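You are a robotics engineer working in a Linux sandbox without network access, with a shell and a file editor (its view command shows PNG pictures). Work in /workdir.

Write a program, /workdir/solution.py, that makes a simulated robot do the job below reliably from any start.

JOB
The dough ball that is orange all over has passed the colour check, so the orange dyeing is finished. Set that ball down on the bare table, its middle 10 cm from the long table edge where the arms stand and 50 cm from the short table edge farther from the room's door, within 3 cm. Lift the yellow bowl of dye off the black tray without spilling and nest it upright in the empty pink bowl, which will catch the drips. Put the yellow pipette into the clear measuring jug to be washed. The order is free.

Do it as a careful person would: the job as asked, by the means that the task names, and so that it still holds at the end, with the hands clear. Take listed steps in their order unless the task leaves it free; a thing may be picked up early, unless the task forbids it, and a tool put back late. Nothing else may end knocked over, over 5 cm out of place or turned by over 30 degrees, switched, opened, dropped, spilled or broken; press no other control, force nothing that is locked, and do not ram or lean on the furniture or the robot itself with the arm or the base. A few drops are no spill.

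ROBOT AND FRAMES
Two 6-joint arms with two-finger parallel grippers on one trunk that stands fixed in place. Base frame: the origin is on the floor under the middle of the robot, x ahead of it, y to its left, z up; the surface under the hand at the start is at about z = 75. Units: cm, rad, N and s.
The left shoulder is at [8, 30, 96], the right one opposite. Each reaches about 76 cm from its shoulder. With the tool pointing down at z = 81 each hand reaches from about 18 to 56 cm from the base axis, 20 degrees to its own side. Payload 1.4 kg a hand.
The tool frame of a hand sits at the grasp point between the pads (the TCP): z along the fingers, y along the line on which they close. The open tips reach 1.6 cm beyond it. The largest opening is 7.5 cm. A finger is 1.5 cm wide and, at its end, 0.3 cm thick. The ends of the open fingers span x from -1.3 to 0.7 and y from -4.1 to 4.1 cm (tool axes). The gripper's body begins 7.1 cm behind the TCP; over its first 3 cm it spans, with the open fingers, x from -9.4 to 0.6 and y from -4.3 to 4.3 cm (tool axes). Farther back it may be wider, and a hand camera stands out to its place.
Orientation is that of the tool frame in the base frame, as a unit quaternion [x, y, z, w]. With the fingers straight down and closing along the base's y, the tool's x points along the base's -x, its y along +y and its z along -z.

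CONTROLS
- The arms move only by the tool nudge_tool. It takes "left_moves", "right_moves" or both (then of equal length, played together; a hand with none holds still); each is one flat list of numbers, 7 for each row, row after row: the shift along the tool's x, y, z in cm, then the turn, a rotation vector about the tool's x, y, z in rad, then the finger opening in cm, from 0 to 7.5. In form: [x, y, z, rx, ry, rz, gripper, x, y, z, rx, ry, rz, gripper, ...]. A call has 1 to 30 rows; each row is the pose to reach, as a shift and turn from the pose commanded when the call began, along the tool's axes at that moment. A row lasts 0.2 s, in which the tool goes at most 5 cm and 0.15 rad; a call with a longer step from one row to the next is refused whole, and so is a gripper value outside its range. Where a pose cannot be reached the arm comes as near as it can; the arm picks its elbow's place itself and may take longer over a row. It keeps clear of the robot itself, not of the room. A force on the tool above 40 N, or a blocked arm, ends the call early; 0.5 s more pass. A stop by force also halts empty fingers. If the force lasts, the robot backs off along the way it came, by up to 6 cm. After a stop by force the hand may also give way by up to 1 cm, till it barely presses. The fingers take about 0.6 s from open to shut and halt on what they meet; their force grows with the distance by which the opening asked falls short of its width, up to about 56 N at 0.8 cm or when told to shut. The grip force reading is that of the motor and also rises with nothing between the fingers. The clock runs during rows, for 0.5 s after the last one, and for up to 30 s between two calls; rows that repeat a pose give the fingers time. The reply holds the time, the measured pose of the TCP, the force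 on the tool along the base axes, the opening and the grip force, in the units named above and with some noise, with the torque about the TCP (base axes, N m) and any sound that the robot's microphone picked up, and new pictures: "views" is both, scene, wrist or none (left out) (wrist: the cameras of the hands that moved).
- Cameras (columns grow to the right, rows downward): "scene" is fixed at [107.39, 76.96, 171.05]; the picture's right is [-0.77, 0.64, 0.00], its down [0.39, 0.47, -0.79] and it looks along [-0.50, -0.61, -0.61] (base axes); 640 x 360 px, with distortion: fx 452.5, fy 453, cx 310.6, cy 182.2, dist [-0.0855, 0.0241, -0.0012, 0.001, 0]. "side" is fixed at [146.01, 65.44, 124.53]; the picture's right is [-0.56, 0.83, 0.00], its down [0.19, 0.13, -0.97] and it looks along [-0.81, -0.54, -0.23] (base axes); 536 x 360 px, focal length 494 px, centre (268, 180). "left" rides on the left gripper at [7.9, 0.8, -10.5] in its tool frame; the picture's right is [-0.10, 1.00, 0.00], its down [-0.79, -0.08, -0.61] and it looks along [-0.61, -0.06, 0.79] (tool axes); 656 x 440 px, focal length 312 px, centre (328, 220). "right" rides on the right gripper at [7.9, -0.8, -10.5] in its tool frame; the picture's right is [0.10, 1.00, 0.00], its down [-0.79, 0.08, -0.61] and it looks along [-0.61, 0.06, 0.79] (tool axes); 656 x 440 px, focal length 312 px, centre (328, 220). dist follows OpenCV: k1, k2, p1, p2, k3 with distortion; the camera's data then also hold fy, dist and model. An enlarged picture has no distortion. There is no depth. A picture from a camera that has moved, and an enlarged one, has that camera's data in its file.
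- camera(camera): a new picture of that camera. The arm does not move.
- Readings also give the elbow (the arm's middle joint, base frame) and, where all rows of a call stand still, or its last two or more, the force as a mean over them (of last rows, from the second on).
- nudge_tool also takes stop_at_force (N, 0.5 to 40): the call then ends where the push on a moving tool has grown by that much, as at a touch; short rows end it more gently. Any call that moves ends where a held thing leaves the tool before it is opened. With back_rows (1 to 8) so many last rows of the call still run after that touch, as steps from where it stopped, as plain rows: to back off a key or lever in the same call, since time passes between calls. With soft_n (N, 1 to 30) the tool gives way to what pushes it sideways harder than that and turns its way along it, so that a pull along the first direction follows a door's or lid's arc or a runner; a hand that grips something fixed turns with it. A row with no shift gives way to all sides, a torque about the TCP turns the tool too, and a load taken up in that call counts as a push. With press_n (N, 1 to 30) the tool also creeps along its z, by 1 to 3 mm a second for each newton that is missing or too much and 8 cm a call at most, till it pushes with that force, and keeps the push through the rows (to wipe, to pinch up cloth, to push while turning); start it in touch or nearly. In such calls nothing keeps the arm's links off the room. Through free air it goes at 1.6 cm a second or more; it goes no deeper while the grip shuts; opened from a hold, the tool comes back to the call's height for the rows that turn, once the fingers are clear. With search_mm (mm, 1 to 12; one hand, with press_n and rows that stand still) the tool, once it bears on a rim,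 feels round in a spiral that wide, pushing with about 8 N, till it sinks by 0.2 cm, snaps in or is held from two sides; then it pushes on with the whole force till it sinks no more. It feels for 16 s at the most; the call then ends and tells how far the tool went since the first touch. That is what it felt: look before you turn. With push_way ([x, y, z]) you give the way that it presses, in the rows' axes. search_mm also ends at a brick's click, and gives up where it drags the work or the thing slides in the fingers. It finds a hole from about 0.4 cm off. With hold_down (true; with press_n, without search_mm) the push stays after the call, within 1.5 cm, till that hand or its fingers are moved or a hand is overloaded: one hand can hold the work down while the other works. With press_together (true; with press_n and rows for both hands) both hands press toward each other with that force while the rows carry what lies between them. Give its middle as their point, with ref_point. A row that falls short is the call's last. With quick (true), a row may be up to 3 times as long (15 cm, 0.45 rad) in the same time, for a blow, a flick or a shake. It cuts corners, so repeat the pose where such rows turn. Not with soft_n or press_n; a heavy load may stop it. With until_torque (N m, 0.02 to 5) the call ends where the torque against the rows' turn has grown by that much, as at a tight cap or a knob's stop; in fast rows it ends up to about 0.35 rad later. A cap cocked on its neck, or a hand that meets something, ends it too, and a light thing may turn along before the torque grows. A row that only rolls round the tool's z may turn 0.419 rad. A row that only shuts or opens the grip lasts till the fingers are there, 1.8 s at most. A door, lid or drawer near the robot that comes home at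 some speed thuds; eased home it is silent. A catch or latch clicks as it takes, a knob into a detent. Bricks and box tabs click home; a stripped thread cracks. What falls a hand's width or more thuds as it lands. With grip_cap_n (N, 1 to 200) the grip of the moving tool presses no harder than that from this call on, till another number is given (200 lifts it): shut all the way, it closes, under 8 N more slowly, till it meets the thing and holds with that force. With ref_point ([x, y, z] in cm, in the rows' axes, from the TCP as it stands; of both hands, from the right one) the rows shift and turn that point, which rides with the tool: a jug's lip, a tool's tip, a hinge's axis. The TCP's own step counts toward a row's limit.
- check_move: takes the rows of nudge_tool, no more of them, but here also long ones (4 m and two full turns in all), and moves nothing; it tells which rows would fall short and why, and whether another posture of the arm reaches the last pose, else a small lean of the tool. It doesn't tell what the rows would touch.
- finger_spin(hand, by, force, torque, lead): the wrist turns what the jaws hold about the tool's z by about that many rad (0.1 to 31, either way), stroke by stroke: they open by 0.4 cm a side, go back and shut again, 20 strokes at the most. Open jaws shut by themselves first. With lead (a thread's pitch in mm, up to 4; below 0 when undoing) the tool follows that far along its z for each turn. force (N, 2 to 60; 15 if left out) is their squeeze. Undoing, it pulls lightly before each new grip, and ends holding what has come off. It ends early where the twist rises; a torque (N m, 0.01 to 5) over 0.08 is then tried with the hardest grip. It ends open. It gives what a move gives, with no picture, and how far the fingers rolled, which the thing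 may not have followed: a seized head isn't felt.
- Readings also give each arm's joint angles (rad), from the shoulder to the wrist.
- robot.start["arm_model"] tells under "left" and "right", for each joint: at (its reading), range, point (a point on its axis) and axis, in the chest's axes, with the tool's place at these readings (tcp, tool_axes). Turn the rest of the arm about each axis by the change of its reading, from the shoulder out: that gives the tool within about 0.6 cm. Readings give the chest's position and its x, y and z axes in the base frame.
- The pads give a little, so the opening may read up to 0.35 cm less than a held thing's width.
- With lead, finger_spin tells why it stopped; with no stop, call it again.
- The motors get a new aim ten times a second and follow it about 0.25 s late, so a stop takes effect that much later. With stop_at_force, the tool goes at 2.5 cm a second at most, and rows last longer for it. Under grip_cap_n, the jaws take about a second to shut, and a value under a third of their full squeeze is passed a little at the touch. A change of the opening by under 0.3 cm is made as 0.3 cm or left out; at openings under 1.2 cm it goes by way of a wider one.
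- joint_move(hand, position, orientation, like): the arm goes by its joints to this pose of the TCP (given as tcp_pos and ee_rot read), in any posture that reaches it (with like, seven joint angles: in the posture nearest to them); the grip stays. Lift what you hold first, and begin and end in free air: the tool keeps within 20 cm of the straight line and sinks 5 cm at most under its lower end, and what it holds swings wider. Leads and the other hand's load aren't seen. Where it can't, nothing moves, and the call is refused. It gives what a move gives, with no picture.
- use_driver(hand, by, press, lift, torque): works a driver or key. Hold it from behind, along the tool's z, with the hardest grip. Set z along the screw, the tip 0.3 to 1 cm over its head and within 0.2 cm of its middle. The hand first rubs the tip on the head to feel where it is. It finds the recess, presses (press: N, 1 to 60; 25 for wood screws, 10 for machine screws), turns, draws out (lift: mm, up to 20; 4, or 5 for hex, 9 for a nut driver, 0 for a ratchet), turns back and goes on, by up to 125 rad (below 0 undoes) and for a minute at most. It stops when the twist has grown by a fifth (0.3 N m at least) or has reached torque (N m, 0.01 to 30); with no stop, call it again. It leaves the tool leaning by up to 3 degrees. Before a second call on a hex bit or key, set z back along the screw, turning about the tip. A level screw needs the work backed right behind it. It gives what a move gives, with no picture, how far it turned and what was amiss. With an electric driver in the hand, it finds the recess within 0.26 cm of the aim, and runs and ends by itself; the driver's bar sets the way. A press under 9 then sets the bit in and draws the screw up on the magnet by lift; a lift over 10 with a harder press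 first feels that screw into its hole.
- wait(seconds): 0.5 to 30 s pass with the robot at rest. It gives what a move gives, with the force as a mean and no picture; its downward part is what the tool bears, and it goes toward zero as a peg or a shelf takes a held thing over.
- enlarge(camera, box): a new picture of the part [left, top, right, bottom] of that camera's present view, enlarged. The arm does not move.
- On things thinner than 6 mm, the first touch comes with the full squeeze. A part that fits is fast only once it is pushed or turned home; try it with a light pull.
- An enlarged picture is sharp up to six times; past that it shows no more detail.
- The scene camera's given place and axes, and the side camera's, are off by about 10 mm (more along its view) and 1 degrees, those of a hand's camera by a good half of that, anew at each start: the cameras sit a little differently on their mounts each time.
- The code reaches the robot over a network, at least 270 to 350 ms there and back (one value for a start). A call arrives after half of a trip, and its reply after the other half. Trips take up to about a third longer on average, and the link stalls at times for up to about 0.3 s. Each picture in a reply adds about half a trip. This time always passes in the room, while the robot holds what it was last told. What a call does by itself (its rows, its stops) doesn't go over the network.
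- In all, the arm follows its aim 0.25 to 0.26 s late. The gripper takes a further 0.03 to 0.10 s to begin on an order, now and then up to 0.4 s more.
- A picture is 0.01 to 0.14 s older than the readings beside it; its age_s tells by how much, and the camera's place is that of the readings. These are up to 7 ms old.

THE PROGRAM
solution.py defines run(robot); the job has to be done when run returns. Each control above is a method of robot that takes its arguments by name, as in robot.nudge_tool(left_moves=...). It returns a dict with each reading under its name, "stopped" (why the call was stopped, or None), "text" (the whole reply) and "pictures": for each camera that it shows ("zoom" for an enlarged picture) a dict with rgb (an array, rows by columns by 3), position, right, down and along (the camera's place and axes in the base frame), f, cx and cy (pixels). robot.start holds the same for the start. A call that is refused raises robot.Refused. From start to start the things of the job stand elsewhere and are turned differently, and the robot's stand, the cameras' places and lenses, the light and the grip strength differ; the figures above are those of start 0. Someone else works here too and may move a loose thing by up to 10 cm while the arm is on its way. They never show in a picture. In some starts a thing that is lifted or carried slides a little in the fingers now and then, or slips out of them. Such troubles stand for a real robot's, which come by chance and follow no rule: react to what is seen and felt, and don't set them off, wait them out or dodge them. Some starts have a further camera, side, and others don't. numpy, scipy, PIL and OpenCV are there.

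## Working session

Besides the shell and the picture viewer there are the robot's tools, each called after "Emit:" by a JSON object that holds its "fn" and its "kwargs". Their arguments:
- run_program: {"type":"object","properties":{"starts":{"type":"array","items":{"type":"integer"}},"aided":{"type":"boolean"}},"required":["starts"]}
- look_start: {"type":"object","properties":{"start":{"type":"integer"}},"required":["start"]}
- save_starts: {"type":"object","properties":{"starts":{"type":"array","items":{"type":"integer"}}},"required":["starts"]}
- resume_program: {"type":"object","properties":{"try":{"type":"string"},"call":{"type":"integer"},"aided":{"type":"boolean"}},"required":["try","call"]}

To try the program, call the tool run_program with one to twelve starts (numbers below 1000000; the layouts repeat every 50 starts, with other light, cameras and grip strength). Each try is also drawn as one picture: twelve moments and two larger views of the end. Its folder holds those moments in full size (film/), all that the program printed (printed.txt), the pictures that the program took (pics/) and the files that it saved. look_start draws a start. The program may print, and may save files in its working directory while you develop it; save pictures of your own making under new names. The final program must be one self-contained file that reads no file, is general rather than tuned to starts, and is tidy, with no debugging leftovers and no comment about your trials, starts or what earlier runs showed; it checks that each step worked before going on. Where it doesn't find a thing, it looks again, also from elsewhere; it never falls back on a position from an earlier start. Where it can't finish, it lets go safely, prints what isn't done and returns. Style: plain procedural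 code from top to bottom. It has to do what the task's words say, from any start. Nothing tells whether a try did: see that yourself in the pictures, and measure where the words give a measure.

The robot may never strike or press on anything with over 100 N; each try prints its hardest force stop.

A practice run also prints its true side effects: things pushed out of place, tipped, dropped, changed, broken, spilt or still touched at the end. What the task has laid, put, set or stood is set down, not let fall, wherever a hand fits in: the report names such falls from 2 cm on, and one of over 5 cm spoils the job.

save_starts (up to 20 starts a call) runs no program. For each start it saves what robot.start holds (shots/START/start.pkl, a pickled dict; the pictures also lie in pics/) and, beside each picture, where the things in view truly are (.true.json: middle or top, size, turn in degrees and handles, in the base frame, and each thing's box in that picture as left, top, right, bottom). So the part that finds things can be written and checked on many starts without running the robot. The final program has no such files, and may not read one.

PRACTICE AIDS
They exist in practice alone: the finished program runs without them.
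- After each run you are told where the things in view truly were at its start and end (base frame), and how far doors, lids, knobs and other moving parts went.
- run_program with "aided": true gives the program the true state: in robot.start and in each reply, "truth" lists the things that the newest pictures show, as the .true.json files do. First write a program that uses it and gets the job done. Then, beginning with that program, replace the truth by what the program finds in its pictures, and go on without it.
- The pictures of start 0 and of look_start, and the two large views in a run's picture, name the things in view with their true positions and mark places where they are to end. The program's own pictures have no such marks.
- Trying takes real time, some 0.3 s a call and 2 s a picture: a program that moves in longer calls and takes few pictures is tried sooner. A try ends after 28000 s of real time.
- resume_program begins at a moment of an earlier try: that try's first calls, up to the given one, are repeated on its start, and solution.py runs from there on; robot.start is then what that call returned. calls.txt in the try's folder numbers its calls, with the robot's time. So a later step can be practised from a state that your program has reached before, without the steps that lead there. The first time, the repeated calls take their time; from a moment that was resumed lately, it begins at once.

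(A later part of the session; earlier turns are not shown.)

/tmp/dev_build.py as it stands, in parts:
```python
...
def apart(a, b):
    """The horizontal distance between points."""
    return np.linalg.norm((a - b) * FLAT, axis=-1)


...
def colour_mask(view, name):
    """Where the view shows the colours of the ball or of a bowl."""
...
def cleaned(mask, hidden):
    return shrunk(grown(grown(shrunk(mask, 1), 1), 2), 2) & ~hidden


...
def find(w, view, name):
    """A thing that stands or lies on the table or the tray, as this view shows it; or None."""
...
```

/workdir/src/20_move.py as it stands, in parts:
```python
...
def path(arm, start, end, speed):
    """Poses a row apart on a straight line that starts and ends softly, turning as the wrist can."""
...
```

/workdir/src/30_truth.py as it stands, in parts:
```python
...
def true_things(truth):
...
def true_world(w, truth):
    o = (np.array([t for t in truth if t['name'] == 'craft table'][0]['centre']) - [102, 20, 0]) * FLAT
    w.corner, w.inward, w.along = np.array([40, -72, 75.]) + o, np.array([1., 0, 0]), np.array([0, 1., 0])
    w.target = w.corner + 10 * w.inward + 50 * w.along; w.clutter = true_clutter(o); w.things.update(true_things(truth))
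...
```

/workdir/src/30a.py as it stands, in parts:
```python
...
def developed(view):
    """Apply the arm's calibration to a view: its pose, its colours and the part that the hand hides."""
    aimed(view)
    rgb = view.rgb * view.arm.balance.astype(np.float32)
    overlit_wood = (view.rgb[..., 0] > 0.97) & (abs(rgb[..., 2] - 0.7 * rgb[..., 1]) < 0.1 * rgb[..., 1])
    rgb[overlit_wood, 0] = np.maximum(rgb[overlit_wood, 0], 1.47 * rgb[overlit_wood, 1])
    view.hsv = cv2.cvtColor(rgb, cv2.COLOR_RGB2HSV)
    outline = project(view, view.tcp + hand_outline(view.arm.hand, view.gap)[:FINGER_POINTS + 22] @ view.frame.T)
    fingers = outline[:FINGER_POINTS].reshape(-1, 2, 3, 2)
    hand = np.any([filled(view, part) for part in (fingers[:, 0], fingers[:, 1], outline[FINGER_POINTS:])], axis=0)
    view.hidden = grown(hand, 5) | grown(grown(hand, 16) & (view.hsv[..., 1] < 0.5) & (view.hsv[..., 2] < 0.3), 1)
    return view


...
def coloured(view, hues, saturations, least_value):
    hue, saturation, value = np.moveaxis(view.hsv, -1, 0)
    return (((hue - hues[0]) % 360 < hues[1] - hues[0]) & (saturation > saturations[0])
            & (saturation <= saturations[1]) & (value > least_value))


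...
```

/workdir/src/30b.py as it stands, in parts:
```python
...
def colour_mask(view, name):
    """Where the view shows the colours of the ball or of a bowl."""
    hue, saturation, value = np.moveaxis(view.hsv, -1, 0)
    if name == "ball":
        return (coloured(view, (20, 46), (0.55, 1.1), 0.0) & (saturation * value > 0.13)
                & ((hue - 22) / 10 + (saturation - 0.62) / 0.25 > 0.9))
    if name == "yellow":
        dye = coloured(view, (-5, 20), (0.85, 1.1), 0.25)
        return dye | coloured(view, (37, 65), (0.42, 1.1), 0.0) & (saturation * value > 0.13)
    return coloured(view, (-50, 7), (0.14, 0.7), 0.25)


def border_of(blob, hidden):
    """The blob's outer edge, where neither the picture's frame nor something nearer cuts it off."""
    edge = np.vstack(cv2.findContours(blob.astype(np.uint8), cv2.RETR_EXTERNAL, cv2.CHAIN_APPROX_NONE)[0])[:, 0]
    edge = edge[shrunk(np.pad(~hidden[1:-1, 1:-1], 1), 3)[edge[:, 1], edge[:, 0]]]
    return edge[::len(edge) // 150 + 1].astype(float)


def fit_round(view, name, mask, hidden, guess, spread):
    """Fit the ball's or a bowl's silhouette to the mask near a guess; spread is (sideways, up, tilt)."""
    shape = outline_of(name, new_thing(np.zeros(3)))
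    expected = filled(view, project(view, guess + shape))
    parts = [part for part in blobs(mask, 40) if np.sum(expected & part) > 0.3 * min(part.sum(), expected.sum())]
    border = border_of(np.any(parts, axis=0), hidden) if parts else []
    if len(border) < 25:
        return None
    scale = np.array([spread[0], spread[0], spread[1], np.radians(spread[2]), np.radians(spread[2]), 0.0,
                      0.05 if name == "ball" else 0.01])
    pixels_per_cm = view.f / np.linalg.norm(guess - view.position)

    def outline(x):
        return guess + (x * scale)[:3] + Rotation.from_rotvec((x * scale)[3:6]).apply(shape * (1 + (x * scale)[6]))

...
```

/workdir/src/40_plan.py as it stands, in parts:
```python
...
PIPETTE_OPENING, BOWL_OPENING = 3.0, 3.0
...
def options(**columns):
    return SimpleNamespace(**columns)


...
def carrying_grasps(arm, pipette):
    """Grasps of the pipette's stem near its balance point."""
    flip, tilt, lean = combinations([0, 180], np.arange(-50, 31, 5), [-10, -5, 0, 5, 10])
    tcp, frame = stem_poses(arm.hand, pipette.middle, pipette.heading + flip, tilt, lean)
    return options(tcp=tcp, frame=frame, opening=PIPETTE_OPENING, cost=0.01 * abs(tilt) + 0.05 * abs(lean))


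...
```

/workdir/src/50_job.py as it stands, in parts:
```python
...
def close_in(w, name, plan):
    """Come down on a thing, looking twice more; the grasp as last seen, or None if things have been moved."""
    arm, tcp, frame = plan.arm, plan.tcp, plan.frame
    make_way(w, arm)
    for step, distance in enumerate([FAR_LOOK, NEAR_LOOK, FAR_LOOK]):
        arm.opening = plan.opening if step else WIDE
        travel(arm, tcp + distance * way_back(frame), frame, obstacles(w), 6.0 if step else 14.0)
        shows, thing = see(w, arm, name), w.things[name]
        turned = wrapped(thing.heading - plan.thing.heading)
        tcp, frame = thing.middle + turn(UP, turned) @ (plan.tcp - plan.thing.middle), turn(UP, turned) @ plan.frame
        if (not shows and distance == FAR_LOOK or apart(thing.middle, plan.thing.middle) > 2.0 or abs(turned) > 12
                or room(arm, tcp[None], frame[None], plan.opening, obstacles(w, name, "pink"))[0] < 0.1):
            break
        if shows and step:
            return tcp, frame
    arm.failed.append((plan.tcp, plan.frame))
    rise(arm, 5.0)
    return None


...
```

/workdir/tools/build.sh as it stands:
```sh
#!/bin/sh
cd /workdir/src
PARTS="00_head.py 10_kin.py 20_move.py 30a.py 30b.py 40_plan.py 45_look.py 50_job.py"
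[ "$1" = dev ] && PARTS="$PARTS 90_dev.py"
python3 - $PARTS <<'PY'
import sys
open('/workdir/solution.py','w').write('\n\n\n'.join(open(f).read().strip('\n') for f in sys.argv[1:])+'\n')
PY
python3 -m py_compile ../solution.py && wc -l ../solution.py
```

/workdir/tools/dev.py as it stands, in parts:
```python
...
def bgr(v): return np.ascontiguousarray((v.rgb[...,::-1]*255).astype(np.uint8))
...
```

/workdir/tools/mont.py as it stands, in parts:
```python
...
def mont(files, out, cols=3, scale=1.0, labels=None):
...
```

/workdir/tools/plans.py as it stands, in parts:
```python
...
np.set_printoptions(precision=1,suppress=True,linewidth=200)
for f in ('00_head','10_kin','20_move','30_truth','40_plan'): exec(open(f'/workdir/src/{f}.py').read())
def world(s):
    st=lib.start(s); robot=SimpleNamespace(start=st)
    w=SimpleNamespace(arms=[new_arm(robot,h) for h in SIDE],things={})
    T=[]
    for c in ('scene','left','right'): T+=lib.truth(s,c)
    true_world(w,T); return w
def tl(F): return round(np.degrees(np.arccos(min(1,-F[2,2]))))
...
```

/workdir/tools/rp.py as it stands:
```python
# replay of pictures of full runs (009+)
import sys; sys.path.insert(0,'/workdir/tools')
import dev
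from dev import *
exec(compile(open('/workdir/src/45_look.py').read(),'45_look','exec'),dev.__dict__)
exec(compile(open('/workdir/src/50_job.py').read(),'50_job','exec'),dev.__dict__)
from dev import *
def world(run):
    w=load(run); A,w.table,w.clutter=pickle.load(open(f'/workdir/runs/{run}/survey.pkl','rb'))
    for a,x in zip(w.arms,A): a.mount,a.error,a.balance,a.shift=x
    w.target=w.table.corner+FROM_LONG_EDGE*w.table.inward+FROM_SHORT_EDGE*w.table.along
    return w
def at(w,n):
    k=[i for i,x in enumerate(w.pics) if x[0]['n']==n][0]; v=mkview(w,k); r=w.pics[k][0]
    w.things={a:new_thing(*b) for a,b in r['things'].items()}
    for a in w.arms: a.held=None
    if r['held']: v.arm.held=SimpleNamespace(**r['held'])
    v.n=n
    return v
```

```bash
cd /workdir; python3 - <<'E'
s=open('tools/plans.py').read()
s=s.replace("""for f in ('00_head','10_kin','20_move','30_truth','40_plan'): exec(open(f'/workdir/src/{f}.py').read())""","""import os
exec(open(os.environ.get('SRC','/workdir/solution.py')).read().split('# ---------------------------------------------------------------- development')[0])
exec(open('/workdir/src/30_truth.py').read().split('SURVEY =')[0])""")
s=s.replace("true_world(w,T); return w","true_world(w,T); w.table=SimpleNamespace(corner=w.corner,inward=w.inward,along=w.along); return w")
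open('tools/plans.py','w').write(s)
E
tools/build.sh dev; (SRC=/tmp/sol_old.py python3 tools/plans.py $(seq 0 39) > /tmp/plans_old.txt 2>&1 &  python3 tools/plans.py $(seq 0 39) > /tmp/plans_new.txt 2>&1; wait); F='s/([0-9.]*s)//g; s/off.*: //; s/low\[[^]]*\]//; s/  */ /g'; paste -d'\n' <(sed "$F" /tmp/plans_old.txt) <(sed "$F" /tmp/plans_new.txt) | cut -c1-200
```

```text
1497 ../solution.py
0 relay l t15 [50. 2.] -30 s5.1 wash t30 in t40/50 s1.1 | ball l t50 [ 50. -22.] s0.2 | bowl t34 turn0 s1.6 
0 relay l t15 [50. 2.] -30 s5.1 wash t30 in t40/50 s1.1 | ball l t30 [47. 0.] s0.4 | ball r t20 [ 50. -22.] s1.7 | bowl t34 turn0 s1.6 
1 relay r t0 [ 46. -10.] -70 s5.3 wash t30 in t40/50 s1.1 | ball l t45 [ 50. -17.] s1.1 | bowl t26 turn0 s1.7 
1 relay r t0 [ 46. -10.] 90 s5.3 wash t30 in t40/50 s1.1 | ball l t45 [ 50. -17.] s1.1 | bowl t26 turn0 s1.7 
2 relay l t0 [41. 6.] 100 s5.5 wash t30 in t40/45 s1.1 | ball l t45 [ 45. -17.] s1.2 | bowl t17 turn0 s2.0 
2 relay l t0 [41. 6.] 100 s5.5 wash t30 in t40/45 s1.1 | ball l t45 [ 45. -17.] s1.2 | bowl t17 turn0 s2.0 
3 wash t30 in t40/50 s1.1 | ball l t50 [ 50. -22.] s0.3 | bowl t34 turn0 s1.6 
3 wash t30 in t40/50 s1.1 | ball l t35 [47. 0.] s0.4 | ball r t20 [ 50. -22.] s1.7 | bowl t34 turn0 s1.6 
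4 wash t30 in t40/50 s1.1 | ball l t50 [ 50. -22.] s0.2 | bowl t34 turn0 s1.6 
4 wash t30 in t40/50 s1.1 | ball l t30 [47. 0.] s0.4 | ball r t20 [ 50. -22.] s1.7 | bowl t34 turn0 s1.6 
5 relay r t0 [ 46. -12.] 80 s5.5 wash t30 in t40/50 s1.1 | ball l t30 [47. 0.] s-0.5 | ball r t20 [ 50. -27.] s1.7 | bowl t43 turn0 s1.5 
5 relay r t0 [ 46. -12.] 80 s5.5 wash t30 in t40/50 s1.1 | ball l t30 [47. 0.] s0.5 | ball r t20 [ 50. -27.] s1.7 | bowl t43 turn0 s1.5 
6 relay l t15 [51. 4.] 100 s5.3 wash t30 in t50/55 s1.1 | ball l t40 [52. 0.] s-0.9 | ball r t25 [ 55. -22.] s1.7 | bowl t43 turn0 s1.4 
6 relay l t15 [51. 4.] 100 s5.3 wash t30 in t50/55 s1.1 | ball l t40 [52. 0.] s0.1 | ball r t25 [ 55. -22.] s1.7 | bowl t43 turn0 s1.4 
7 relay r t15 [ 49. -14.] 90 s5.1 wash t30 in t50/55 s1.1 | ball l t40 [52. 0.] s-0.9 | ball r t25 [ 55. -22.] s1.7 | bowl t43 turn0 s1.4 
7 relay r t15 [ 51. -16.] 100 s5.1 wash t30 in t50/55 s1.1 | ball l t40 [52. 0.] s0.1 | ball r t25 [ 55. -22.] s1.7 | bowl t43 turn0 s1.4 
8 relay r t10 [50. -6.] -30 s5.4 wash t30 in t40/50 s1.1 | ball l t50 [ 50. -22.] s0.3 | bowl t34 turn0 s1.6 
8 relay r t10 [48. -4.] -50 s5.4 wash t30 in t40/50 s1.1 | ball l t35 [47. 0.] s0.4 | ball r t20 [ 50. -22.] s1.7 | bowl t34 turn0 s1.6 
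9 wash t30 in t40/50 s1.1 | ball l t50 [ 50. -22.] s0.3 | bowl t34 turn0 s1.6 
9 wash t30 in t40/50 s1.1 | ball l t35 [47. 0.] s0.4 | ball r t20 [ 50. -22.] s1.7 | bowl t34 turn0 s1.6 
10 wash t30 in t40/50 s1.1 | ball l t50 [ 50. -22.] s0.2 | bowl t34 turn0 s1.6 
10 wash t30 in t40/50 s1.1 | ball l t30 [47. 0.] s0.4 | ball r t20 [ 50. -22.] s1.7 | bowl t34 turn0 s1.6 
11 wash t35 in t35/40 s1.3 | ball l t25 [42. 0.] s-0.4 | ball r t20 [ 45. -27.] s1.7 | bowl t17 turn15 s2.0 
11 wash t35 in t35/40 s1.3 | ball l t25 [42. -3.] s0.6 | ball r t20 [ 45. -27.] s1.7 | bowl t17 turn15 s2.0 
12 relay l t5 [46. 6.] 110 s5.4 wash t25 in t45/50 s0.9 | ball l t45 [ 50. -17.] s1.1 | bowl t26 turn0 s1.7 
12 relay l t5 [46. 6.] 110 s5.4 wash t25 in t45/50 s0.9 | ball l t45 [ 50. -17.] s1.1 | bowl t26 turn0 s1.7 
13 relay l t15 [50. 2.] -30 s5.1 wash t30 in t40/50 s1.1 | ball l t50 [ 50. -22.] s0.2 | bowl t34 turn0 s1.6 
13 relay l t15 [50. 2.] -30 s5.1 wash t30 in t40/50 s1.1 | ball l t30 [47. 0.] s0.4 | ball r t20 [ 50. -22.] s1.7 | bowl t34 turn0 s1.6 
14 relay r t0 [41. -6.] -70 s5.5 wash t25 in t45/45 s0.9 | ball l t45 [ 45. -22.] s1.1 | bowl t19 turn0 s1.9 
14 relay r t0 [41. -8.] -70 s5.5 wash t25 in t45/45 s0.9 | ball l t45 [ 45. -22.] s1.1 | bowl t19 turn0 s1.9 
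15 wash t30 in t40/50 s1.1 | ball l t45 [ 50. -17.] s0.8 | bowl t26 turn0 s1.7 
15 wash t30 in t40/50 s1.1 | ball l t45 [ 50. -17.] s0.8 | bowl t26 turn0 s1.7 
16 relay l t0 [41. 6.] 100 s5.4 wash t30 in t40/40 s1.1 | ball l t45 [ 45. -22.] s0.7 | bowl t19 turn0 s1.9 
16 relay l t0 [41. 6.] 110 s5.4 wash t30 in t40/40 s1.1 | ball l t45 [ 45. -22.] s0.7 | bowl t19 turn0 s1.9 
17 wash t35 in t35/45 s1.3 | ball l t30 [47. 0.] s-0.5 | ball r t20 [ 50. -27.] s1.7 | bowl t43 turn0 s1.5 
17 wash t35 in t35/45 s1.3 | ball l t30 [47. 0.] s0.5 | ball r t20 [ 50. -27.] s1.7 | bowl t43 turn0 s1.5 
18 relay r t27 [ 51. -18.] -70 s4.2 wash t30 in t50/55 s1.1 | ball l t40 [52. 0.] s-1.1 | ball r t25 [ 55. -22.] s1.7 | bowl t43 turn0 s1.4 
18 relay r t27 [ 51. -18.] -70 s4.2 wash t30 in t50/55 s1.1 | ball l t40 [52. 0.] s-0.1 | ball r t25 [ 55. -22.] s1.7 | bowl t43 turn0 s1.4 
19 relay r t10 [43. -8.] -70 s5.3 wash t30 in t40/40 s1.1 | ball l t45 [ 45. -22.] s0.7 | bowl t19 turn0 s1.9 
19 relay r t10 [ 43. -10.] -70 s5.3 wash t25 in t45/45 s0.9 | ball l t45 [ 45. -22.] s0.7 | bowl t19 turn0 s1.9 
20 wash t30 in t40/50 s1.1 | ball l t50 [ 50. -22.] s-0.0 | bowl t34 turn0 s1.6 
20 wash t30 in t40/50 s1.1 | ball l t30 [47. 0.] s0.4 | ball r t20 [ 50. -22.] s1.7 | bowl t34 turn0 s1.6 
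21 relay l t10 [44. -2.] 90 s5.3 wash t30 in t40/50 s1.1 | ball l t45 [ 50. -17.] s1.1 | bowl t26 turn0 s1.7 
21 relay l t10 [44. -2.] 90 s5.3 wash t30 in t40/50 s1.1 | ball l t45 [ 50. -17.] s1.1 | bowl t26 turn0 s1.7 
22 wash t30 in t50/55 s1.1 | ball l t45 [52. 0.] s-1.2 | ball r t25 [ 55. -22.] s1.7 | bowl t43 turn0 s1.4 
22 wash t30 in t50/55 s1.1 | ball l t45 [52. 0.] s-0.2 | ball r t25 [ 55. -22.] s1.7 | bowl t43 turn0 s1.4 
23 relay r t0 [ 46. -10.] -70 s5.4 wash t30 in t40/50 s1.1 | ball l t50 [ 50. -22.] s0.3 | bowl t34 turn0 s1.6 
23 relay r t0 [ 44. -12.] 90 s5.4 wash t30 in t40/50 s1.1 | ball l t35 [47. 0.] s0.4 | ball r t20 [ 50. -22.] s1.7 | bowl t34 turn0 s1.6 
24 wash t27 in t45/50 s0.9 | ball l t30 [47. 0.] s-0.6 | ball r t20 [ 50. -27.] s1.7 | bowl t43 turn0 s1.5 
24 wash t27 in t45/50 s0.9 | ball l t30 [47. 0.] s0.4 | ball r t20 [ 50. -27.] s1.7 | bowl t43 turn0 s1.5 
25 relay l t10 [49. 6.] 100 s5.2 wash t30 in t50/60 s1.1 | ball l t50 [ 55. -17.] s0.5 | bowl t43 turn0 s1.5 
25 relay l t10 [49. 6.] 100 s5.2 wash t30 in t50/60 s1.1 | ball l t50 [ 55. -17.] s0.5 | bowl t43 turn0 s1.5 
26 relay r t0 [43. -2.] -50 s5.5 wash t30 in t40/45 s1.1 | ball l t40 [ 45. -17.] s0.8 | bowl t17 turn0 s2.0 
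26 relay r t0 [43. -2.] -50 s5.5 wash t30 in t40/45 s1.1 | ball l t40 [ 45. -17.] s0.8 | bowl t17 turn0 s2.0 
27 wash t31 in t40/40 s1.1 | ball l t25 [42. 0.] s-0.4 | ball r t20 [ 45. -27.] s1.7 | bowl t17 turn30 s1.9 
27 wash t31 in t40/40 s1.1 | ball l t25 [42. -3.] s0.6 | ball r t20 [ 45. -27.] s1.7 | bowl t17 turn30 s1.9 
28 relay r t0 [48. -6.] -50 s5.4 wash t30 in t40/50 s1.1 | ball l t50 [ 50. -22.] s0.3 | bowl t34 turn0 s1.6 
28 relay r t0 [48. -6.] -50 s5.4 wash t30 in t40/50 s1.1 | ball l t30 [47. 0.] s0.4 | ball r t20 [ 50. -22.] s1.7 | bowl t34 turn0 s1.6 
29 wash t30 in t40/45 s1.1 | ball l t45 [ 45. -17.] s1.2 | bowl t17 turn0 s2.0 
29 wash t30 in t40/45 s1.1 | ball l t45 [ 45. -17.] s1.2 | bowl t17 turn0 s2.0 
30 relay l t0 [49. 10.] 100 s5.3 wash t30 in t50/60 s1.1 | ball l t50 [ 55. -17.] s0.5 | bowl t43 turn0 s1.5 
30 relay l t0 [49. 10.] 100 s5.3 wash t30 in t50/60 s1.1 | ball l t50 [ 55. -17.] s0.5 | bowl t43 turn0 s1.5 
31 wash t27 in t45/50 s0.9 | ball l t45 [ 50. -17.] s1.1 | bowl t26 turn0 s1.7 
31 wash t27 in t45/50 s0.9 | ball l t45 [ 50. -17.] s1.1 | bowl t26 turn0 s1.7 
32 wash t30 in t40/40 s1.1 | ball l t45 [ 45. -22.] s1.1 | bowl t19 turn0 s1.9 
32 wash t30 in t40/40 s1.1 | ball l t45 [ 45. -22.] s1.1 | bowl t19 turn0 s1.9 
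33 wash t25 in t45/50 s0.9 | ball l t50 [ 50. -22.] s0.2 | bowl t34 turn0 s1.6 
33 wash t25 in t45/50 s0.9 | ball l t30 [47. 0.] s0.4 | ball r t20 [ 50. -22.] s1.7 | bowl t34 turn0 s1.6 
34 relay l t0 [49. 10.] 100 s5.3 wash t30 in t50/60 s1.1 | ball l t50 [ 55. -17.] s0.5 | bowl t43 turn0 s1.5 
34 relay l t11 [49. 8.] 100 s5.0 wash t30 in t50/60 s1.1 | ball l t50 [ 55. -17.] s0.5 | bowl t43 turn0 s1.5 
35 wash t35 in t35/45 s1.3 | ball l t30 [47. 0.] s-0.5 | ball r t20 [ 50. -27.] s1.7 | bowl t43 turn0 s1.5 
35 wash t35 in t35/45 s1.3 | ball l t30 [47. 0.] s0.5 | ball r t20 [ 50. -27.] s1.7 | bowl t43 turn0 s1.5 
36 wash t30 in t40/40 s1.1 | ball l t45 [ 45. -22.] s1.1 | bowl t19 turn0 s1.9 
36 wash t30 in t40/40 s1.1 | ball l t45 [ 45. -22.] s1.1 | bowl t19 turn0 s1.9 
37 relay r t0 [ 45. -12.] -80 s5.5 wash t25 in t45/45 s0.9 | ball l t45 [ 45. -22.] s0.7 | bowl t19 turn0 s1.9 
37 relay r t0 [ 43. -10.] -70 s5.4 wash t25 in t45/45 s0.9 | ball l t45 [ 45. -22.] s0.7 | bowl t19 turn0 s1.9 
38 relay r t0 [ 46. -10.] -70 s5.5 wash t30 in t40/50 s1.1 | ball l t50 [ 50. -22.] s0.2 | bowl t34 turn0 s1.6 
38 relay r t0 [ 46. -10.] 80 s5.5 wash t30 in t40/50 s1.1 | ball l t30 [47. 0.] s0.4 | ball r t20 [ 50. -22.] s1.7 | bowl t34 turn0 s1.6 
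39 relay r t0 [ 41. -10.] -70 s5.5 wash t30 in t40/40 s1.1 | ball l t45 [ 45. -22.] s0.8 | bowl t19 turn0 s1.9 
39 relay r t0 [ 41. -10.] -70 s5.5 wash t30 in t40/40 s1.1 | ball l t45 [ 45. -22.] s0.8 | bowl t19 turn0 s1.9 
```

```bash
cd /workdir; cat > tools/t_reg.py <<'E'
import sys; sys.path.insert(0,'/workdir/tools')
from rp import *
runs=sorted(os.path.basename(x) for a in sys.argv[1:] for x in glob.glob('/workdir/runs/%s*'%a))
for run in runs:
    w=world(run); out=[]; T={}; n=0; seen=set()
    for r,c,p,f in w.pics:
        T.update(true_things(r.get('truth',[])))
        ch=r['chain']
        if ch.startswith('survey') or r['held']: continue
        name='pipette' if 'handle_pipette' in ch and 'jug' not in ch else 'ball' if 'ball' in ch else 'yellow' if 'handle_bowl>close_in' in ch else None
        if not name or name not in r['things']: continue
        v=at(w,r['n']); t=find(w,v,name); n+=1
        if n>16: break
        e=t and apart(t.middle,T[name].middle)
        out.append('%d%s:%s'%(r['n'],name[0],'%.2f/%.1f'%(t.score,e) if t else 'NONE'))
    print(run[4:],' '.join(out),flush=True)
E
python3 tools/t_reg.py 011_start7 011_start13 009_start0 011_start4
```

```text
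start0 26p:0.91/0.5 28p:0.63/0.4 30p:0.88/0.5 45p:0.95/0.4 48p:0.92/0.4 50p:0.95/0.3 76b:0.85/0.4 78b:0.52/0.3 80b:0.16/0.3 97b:0.92/0.2 104y:0.70/0.3 106y:0.50/1.4 133b:0.92/0.2
start13 26p:0.83/0.2 28p:0.88/0.6 30p:0.93/0.5 48p:0.95/0.4 51p:0.92/0.1 53p:0.96/0.1 77b:0.80/0.3 79b:0.50/0.3 81b:NONE 84b:0.80/0.2 86b:0.48/0.3 88b:NONE 91b:0.80/0.2 93b:0.49/0.3 95b:0.12/0.5 114b:0.87/0.1
start4 26p:0.95/0.2 29p:0.93/0.1 31p:0.93/0.0 54b:0.86/0.2 56b:0.49/0.3 58b:0.15/0.3 77b:0.93/0.4 84y:0.53/0.3 86y:0.53/0.4 110b:0.87/0.5
start7 26p:0.92/0.3 30p:0.79/2.2 35p:0.92/0.3 39p:0.82/2.2 44p:0.93/0.3 48p:0.81/2.2 53p:0.93/0.3 57p:0.82/2.2 62p:0.92/0.3 66p:0.82/2.2 71p:0.93/0.3 75p:0.81/2.1 79b:0.33/0.2 81b:0.53/0.4 83b:0.29/0.2 98b:0.91/0.1
```

```bash
cd /workdir; grep -A28 "PLAN_BOWL" runs/009_start0/log.txt | cut -c1-190; for r in runs/011_*; do echo $r; grep -A12 "PLAN_BOWL" $r/log.txt | grep -E "SEEN yellow|TRUE yellow" ; grep -m1 "TRUE yellow \[" $r/log.txt; done
```

```text
   PLAN_BOWL arm=left tcp=[61.64 12.81 80.63] score=1.73 place=[46.33 30.66 76.35] turn=0.0
103 312.2 l handle_bowl>close_in>travel 24 [59.6 12.9 89.9] D48.5 t27 r-59 F [ 4 -1 -1] gap 7.49 0.1  
104 None camera left handle_bowl>close_in>see
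   SEEN yellow middle=[66.01  8.77 75.34] cover=0.78 fill=0.9 score=0.7
105 316.0 l handle_bowl>close_in>travel 10 [60.8 12.8 84.6] D48.2 t27 r-59 F [-7  2  2] gap 3.9 0.0  
         miss [-0.2 -0.1 -0.5] 0.4 sag [0.2 0.  0.3]
106 None camera left handle_bowl>close_in>see
   SEEN yellow middle=[65.86  8.67 75.28] cover=0.56 fill=0.89 score=0.49
107 320.5 l handle_bowl>settle>move 13 [62.1 12.7 81.4] D48.3 t28 r-59 F [-4  1  1] gap 3.01 0.1  
         miss [ 0.3 -0.1  0.5] 0.8 sag [0.1 0.1 0. ]
108 322.3 l handle_bowl>settle>move 5 [61.6 13.  80.5] D48.3 t27 r-58 F [1 0 0] gap 3.01 0.0  
         miss [-0.2  0.3 -0.4] 0.8 sag [ 0.2 -0.1  0.3]
109 324.3 l handle_bowl>settle>move 5 [62.2 12.7 81.1] D48.3 t28 r-59 F [ 4  0 -1] gap 3.01 0.0  
         miss [ 0.4 -0.1  0.2] 1.0 sag [-0.  -0.   0.1]
110 328.3 l handle_bowl>grip>set_fingers 8 [62.2 12.7 81.3] D48.4 t28 r-59 F [ 3 -1  1] gap 0.45 8.2  
111 330.0 l handle_bowl>grip>set_fingers 4 [62.1 12.8 81.2] D48.3 t28 r-59 F [ 2 -1  0] gap 0.42 55.8  
112 332.6 l handle_bowl>rise>move 9 [61.1 13.1 81.6] D48.6 t25 r-59 F [-2  1 -3] gap 0.38 55.7  
      TRUE yellow [64.8  9.1 78.2] 89.0 2
         miss [-1.   0.3 -1.1] 2.9 sag [ 0.6 -0.2  0.8]
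113 335.3 l handle_bowl>rise>move 9 [60.8 13.3 82.2] D48.8 t24 r-59 F [ 0  0 -5] gap 0.38 56.0  
      TRUE yellow [64.5  9.4 78.7] 89.0 3
         miss [-0.3  0.2 -0.9] 1.1 sag [ 0.8 -0.4  1.3]
114 None camera left handle_bowl>look_past_bowl
   SEE pink False
   HELD [ 2.22 -3.93  6.74] foot [64.36  8.98 76.  ]
   PLAN_NESTING frame
115 343.3 l handle_bowl>nest_bowl>travel 30 [49.6 26.4 88.7] D37.7 t25 r-46 F [ 7 -1 -1] gap 0.38 56.1  
      TRUE yellow [53.3 22.3 85.5] 89.0 2
116 347.7 l handle_bowl>nest_bowl>travel 18 [42.3 35.  89.1] D31.2 t28 r-32 F [ 4  1 -2] gap 0.38 56.2  
runs/011_start1
   SEEN yellow middle=[65.94 13.77 75.43] cover=0.78 fill=0.89 score=0.7
   SEEN yellow middle=[65.88 13.76 75.51] cover=0.61 fill=0.87 score=0.53
      TRUE yellow [66. 14. 78.] 90.0 
runs/011_start10
   SEEN yellow middle=[66.16  8.81 75.66] cover=0.67 fill=0.89 score=0.59
   SEEN yellow middle=[65.88  8.75 75.72] cover=0.5 fill=0.78 score=0.39
      TRUE yellow [66.  9. 78.] 90.0 
runs/011_start12
   SEEN yellow middle=[65.84 13.81 75.35] cover=0.83 fill=0.92 score=0.76
   SEEN yellow middle=[65.75 13.88 75.27] cover=0.67 fill=0.91 score=0.6
      TRUE yellow [65.7 14.1 78.1] 89.0 1
      TRUE yellow [66. 14. 78.] 90.0 
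runs/011_start13
   SEEN yellow middle=[66.09  8.81 75.42] cover=0.72 fill=0.89 score=0.64
   SEEN yellow middle=[66.06  8.81 75.37] cover=0.67 fill=0.88 score=0.59
      TRUE yellow [66.  9. 78.] 90.0 
runs/011_start3
   SEEN yellow middle=[65.71  8.84 75.31] cover=0.78 fill=0.91 score=0.71
   SEEN yellow middle=[65.69  8.6  75.24] cover=0.56 fill=0.78 score=0.43
      TRUE yellow [65.3  8.5 78.1] 81.0 
      TRUE yellow [66.  9. 78.] 90.0 
runs/011_start4
   SEEN yellow middle=[65.8   8.75 75.36] cover=0.61 fill=0.87 score=0.53
   SEEN yellow middle=[65.62  8.7  75.39] cover=0.67 fill=0.87 score=0.58
      TRUE yellow [66.  9. 78.] 90.0 
runs/011_start7
   SEEN yellow middle=[71.05  9.04 75.25] cover=0.33 fill=0.6 score=0.2
   SEEN yellow middle=[71.    8.94 75.29] cover=0.28 fill=0.7 score=0.2
      TRUE yellow [70.3  8.6 78.1] 80.0 2
      TRUE yellow [71.  9. 78.] 90.0 
runs/011_start8
   SEEN yellow middle=[65.7   8.85 75.13] cover=0.72 fill=0.9 score=0.65
   SEEN yellow middle=[65.61  8.62 75.11] cover=0.67 fill=0.83 score=0.56
      TRUE yellow [65.3  8.6 78.2] 82.0 2
      TRUE yellow [66.  9. 78.] 90.0 
```

```bash
cd /workdir; cat > /tmp/t3.py <<'E'
import sys; sys.path.insert(0,'/workdir/tools')
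from rp import *
ims=[]
for run in ('009_start0','011_start7'):
    w=world(run)
    for r,c,p,f in w.pics:
        if 'handle_bowl>close_in' in r['chain']:
            v=at(w,r['n']); t=find(w,v,'yellow'); print(run,r['n'],t.middle,t.cover,t.fill,true_things(r['truth']).get('yellow'))
            im=bgr(v); m=cleaned(colour_mask(v,'yellow'),v.hidden)
            cv2.drawContours(im,cv2.findContours(m.astype(np.uint8),cv2.RETR_LIST,cv2.CHAIN_APPROX_NONE)[0],-1,(255,0,0),1)
            cv2.drawContours(im,cv2.findContours(t.silhouette.astype(np.uint8),cv2.RETR_LIST,cv2.CHAIN_APPROX_NONE)[0],-1,(0,255,0),1); ims.append(im)
mont(ims,'/tmp/a.png',2)
E
python3 /tmp/t3.py
```

```text
009_start0 104 [66.12  8.74 75.37] 0.7777777777777778 0.9016933004200771 namespace(middle=array([66.  ,  9.  , 75.28]), heading=0.0, tilt=0.0)
009_start0 106 [65.01  7.94 75.64] 0.6666666666666666 0.746667407242835 namespace(middle=array([66.  ,  9.  , 75.28]), heading=0.0, tilt=0.0)
011_start7 122 [71.02  8.99 75.24] 0.3333333333333333 0.6026768478400755 namespace(middle=array([71.  ,  9.  , 75.28]), heading=0.0, tilt=0.0)
011_start7 124 [70.96  8.88 75.28] 0.2777777777777778 0.701985991410371 namespace(middle=array([71.  ,  9.  , 75.28]), heading=0.0, tilt=0.0)
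```

View /tmp/a.png

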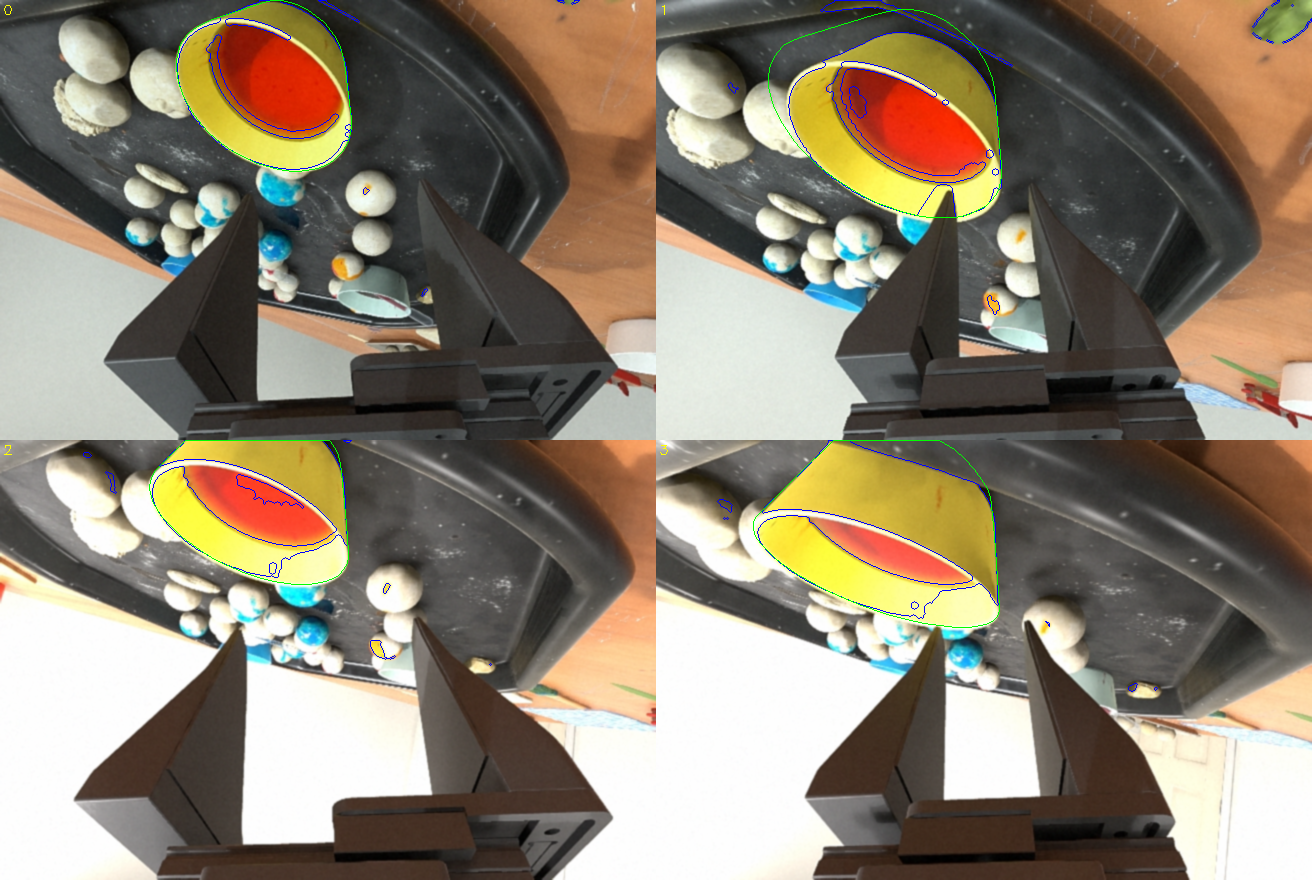

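```bash
cd /workdir; cat > tools/sub.py <<'E'
def sub(f,a,b):
    f='/workdir/src/'+f; s=open(f).read(); assert s.count(a)==1,(f,a,s.count(a)); open(f,'w').write(s.replace(a,b))
E
python3 - <<'E'
import sys; sys.path.insert(0,'/workdir/tools')
from sub import sub
sub('30a.py','''    overlit_wood = (view.rgb[..., 0] > 0.97) & (abs(rgb[..., 2] - 0.7 * rgb[..., 1]) < 0.1 * rgb[..., 1])
''','''    only_red_clipped = (view.rgb[..., 0] > 0.97) & (view.rgb[..., 1] < 0.95)
    overlit_wood = only_red_clipped & (abs(rgb[..., 2] - 0.7 * rgb[..., 1]) < 0.1 * rgb[..., 1])
''')
sub('30b.py','''        dye = coloured(view, (-5, 20), (0.85, 1.1), 0.25)
        return dye | coloured''','''        dye, overlit = coloured(view, (-5, 20), (0.8, 1.1), 0.25), coloured(view, (50, 68), (0.25, 1.1), 0.95)
        return dye | overlit | coloured''')
sub('30b.py','''    border = border_of(np.any(parts, axis=0), hidden) if parts else []
''','''    parts = [part for part in parts if part.sum() > 0.1 * parts[0].sum()]
    border = border_of(np.any(parts, axis=0), hidden) if parts else []
''')
sub('40_plan.py','''    return options(tcp=tcp, frame=frame, opening=PIPETTE_OPENING, cost=0.01 * abs(tilt) + 0.05 * abs(lean))''','''    return options(tcp=tcp, frame=frame, opening=PIPETTE_OPENING, cost=(tilt / 45) ** 2 + 0.05 * abs(lean))''')
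sub('50_job.py','plan.thing.middle) > 2.0 or','plan.thing.middle) > 2.5 or')
E
python3 /tmp/t3.py
```

```text
009_start0 104 [66.11  8.74 75.37] 0.8888888888888888 0.9076863152427941 namespace(middle=array([66.  ,  9.  , 75.28]), heading=0.0, tilt=0.0)
009_start0 106 [65.94  8.58 75.34] 0.7222222222222222 0.9035128805620609 namespace(middle=array([66.  ,  9.  , 75.28]), heading=0.0, tilt=0.0)
011_start7 122 [71.    8.97 75.32] 0.4444444444444444 0.8282683122701721 namespace(middle=array([71.  ,  9.  , 75.28]), heading=0.0, tilt=0.0)
011_start7 124 [70.95  8.87 75.36] 0.3333333333333333 0.7766154547786678 namespace(middle=array([71.  ,  9.  , 75.28]), heading=0.0, tilt=0.0)
```

View /tmp/a.png

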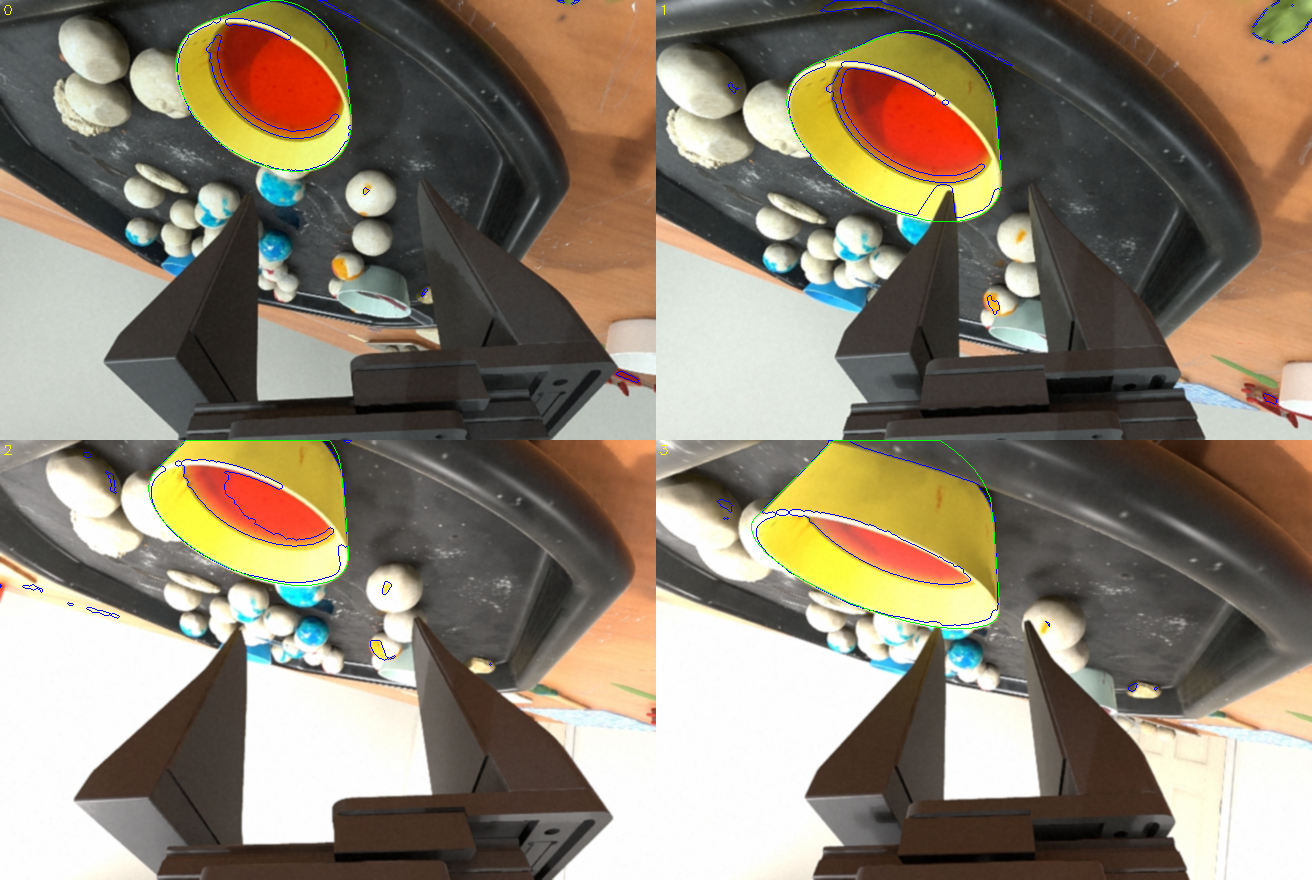

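```bash
cd /workdir; tools/build.sh dev
```

```text
1499 ../solution.py
```

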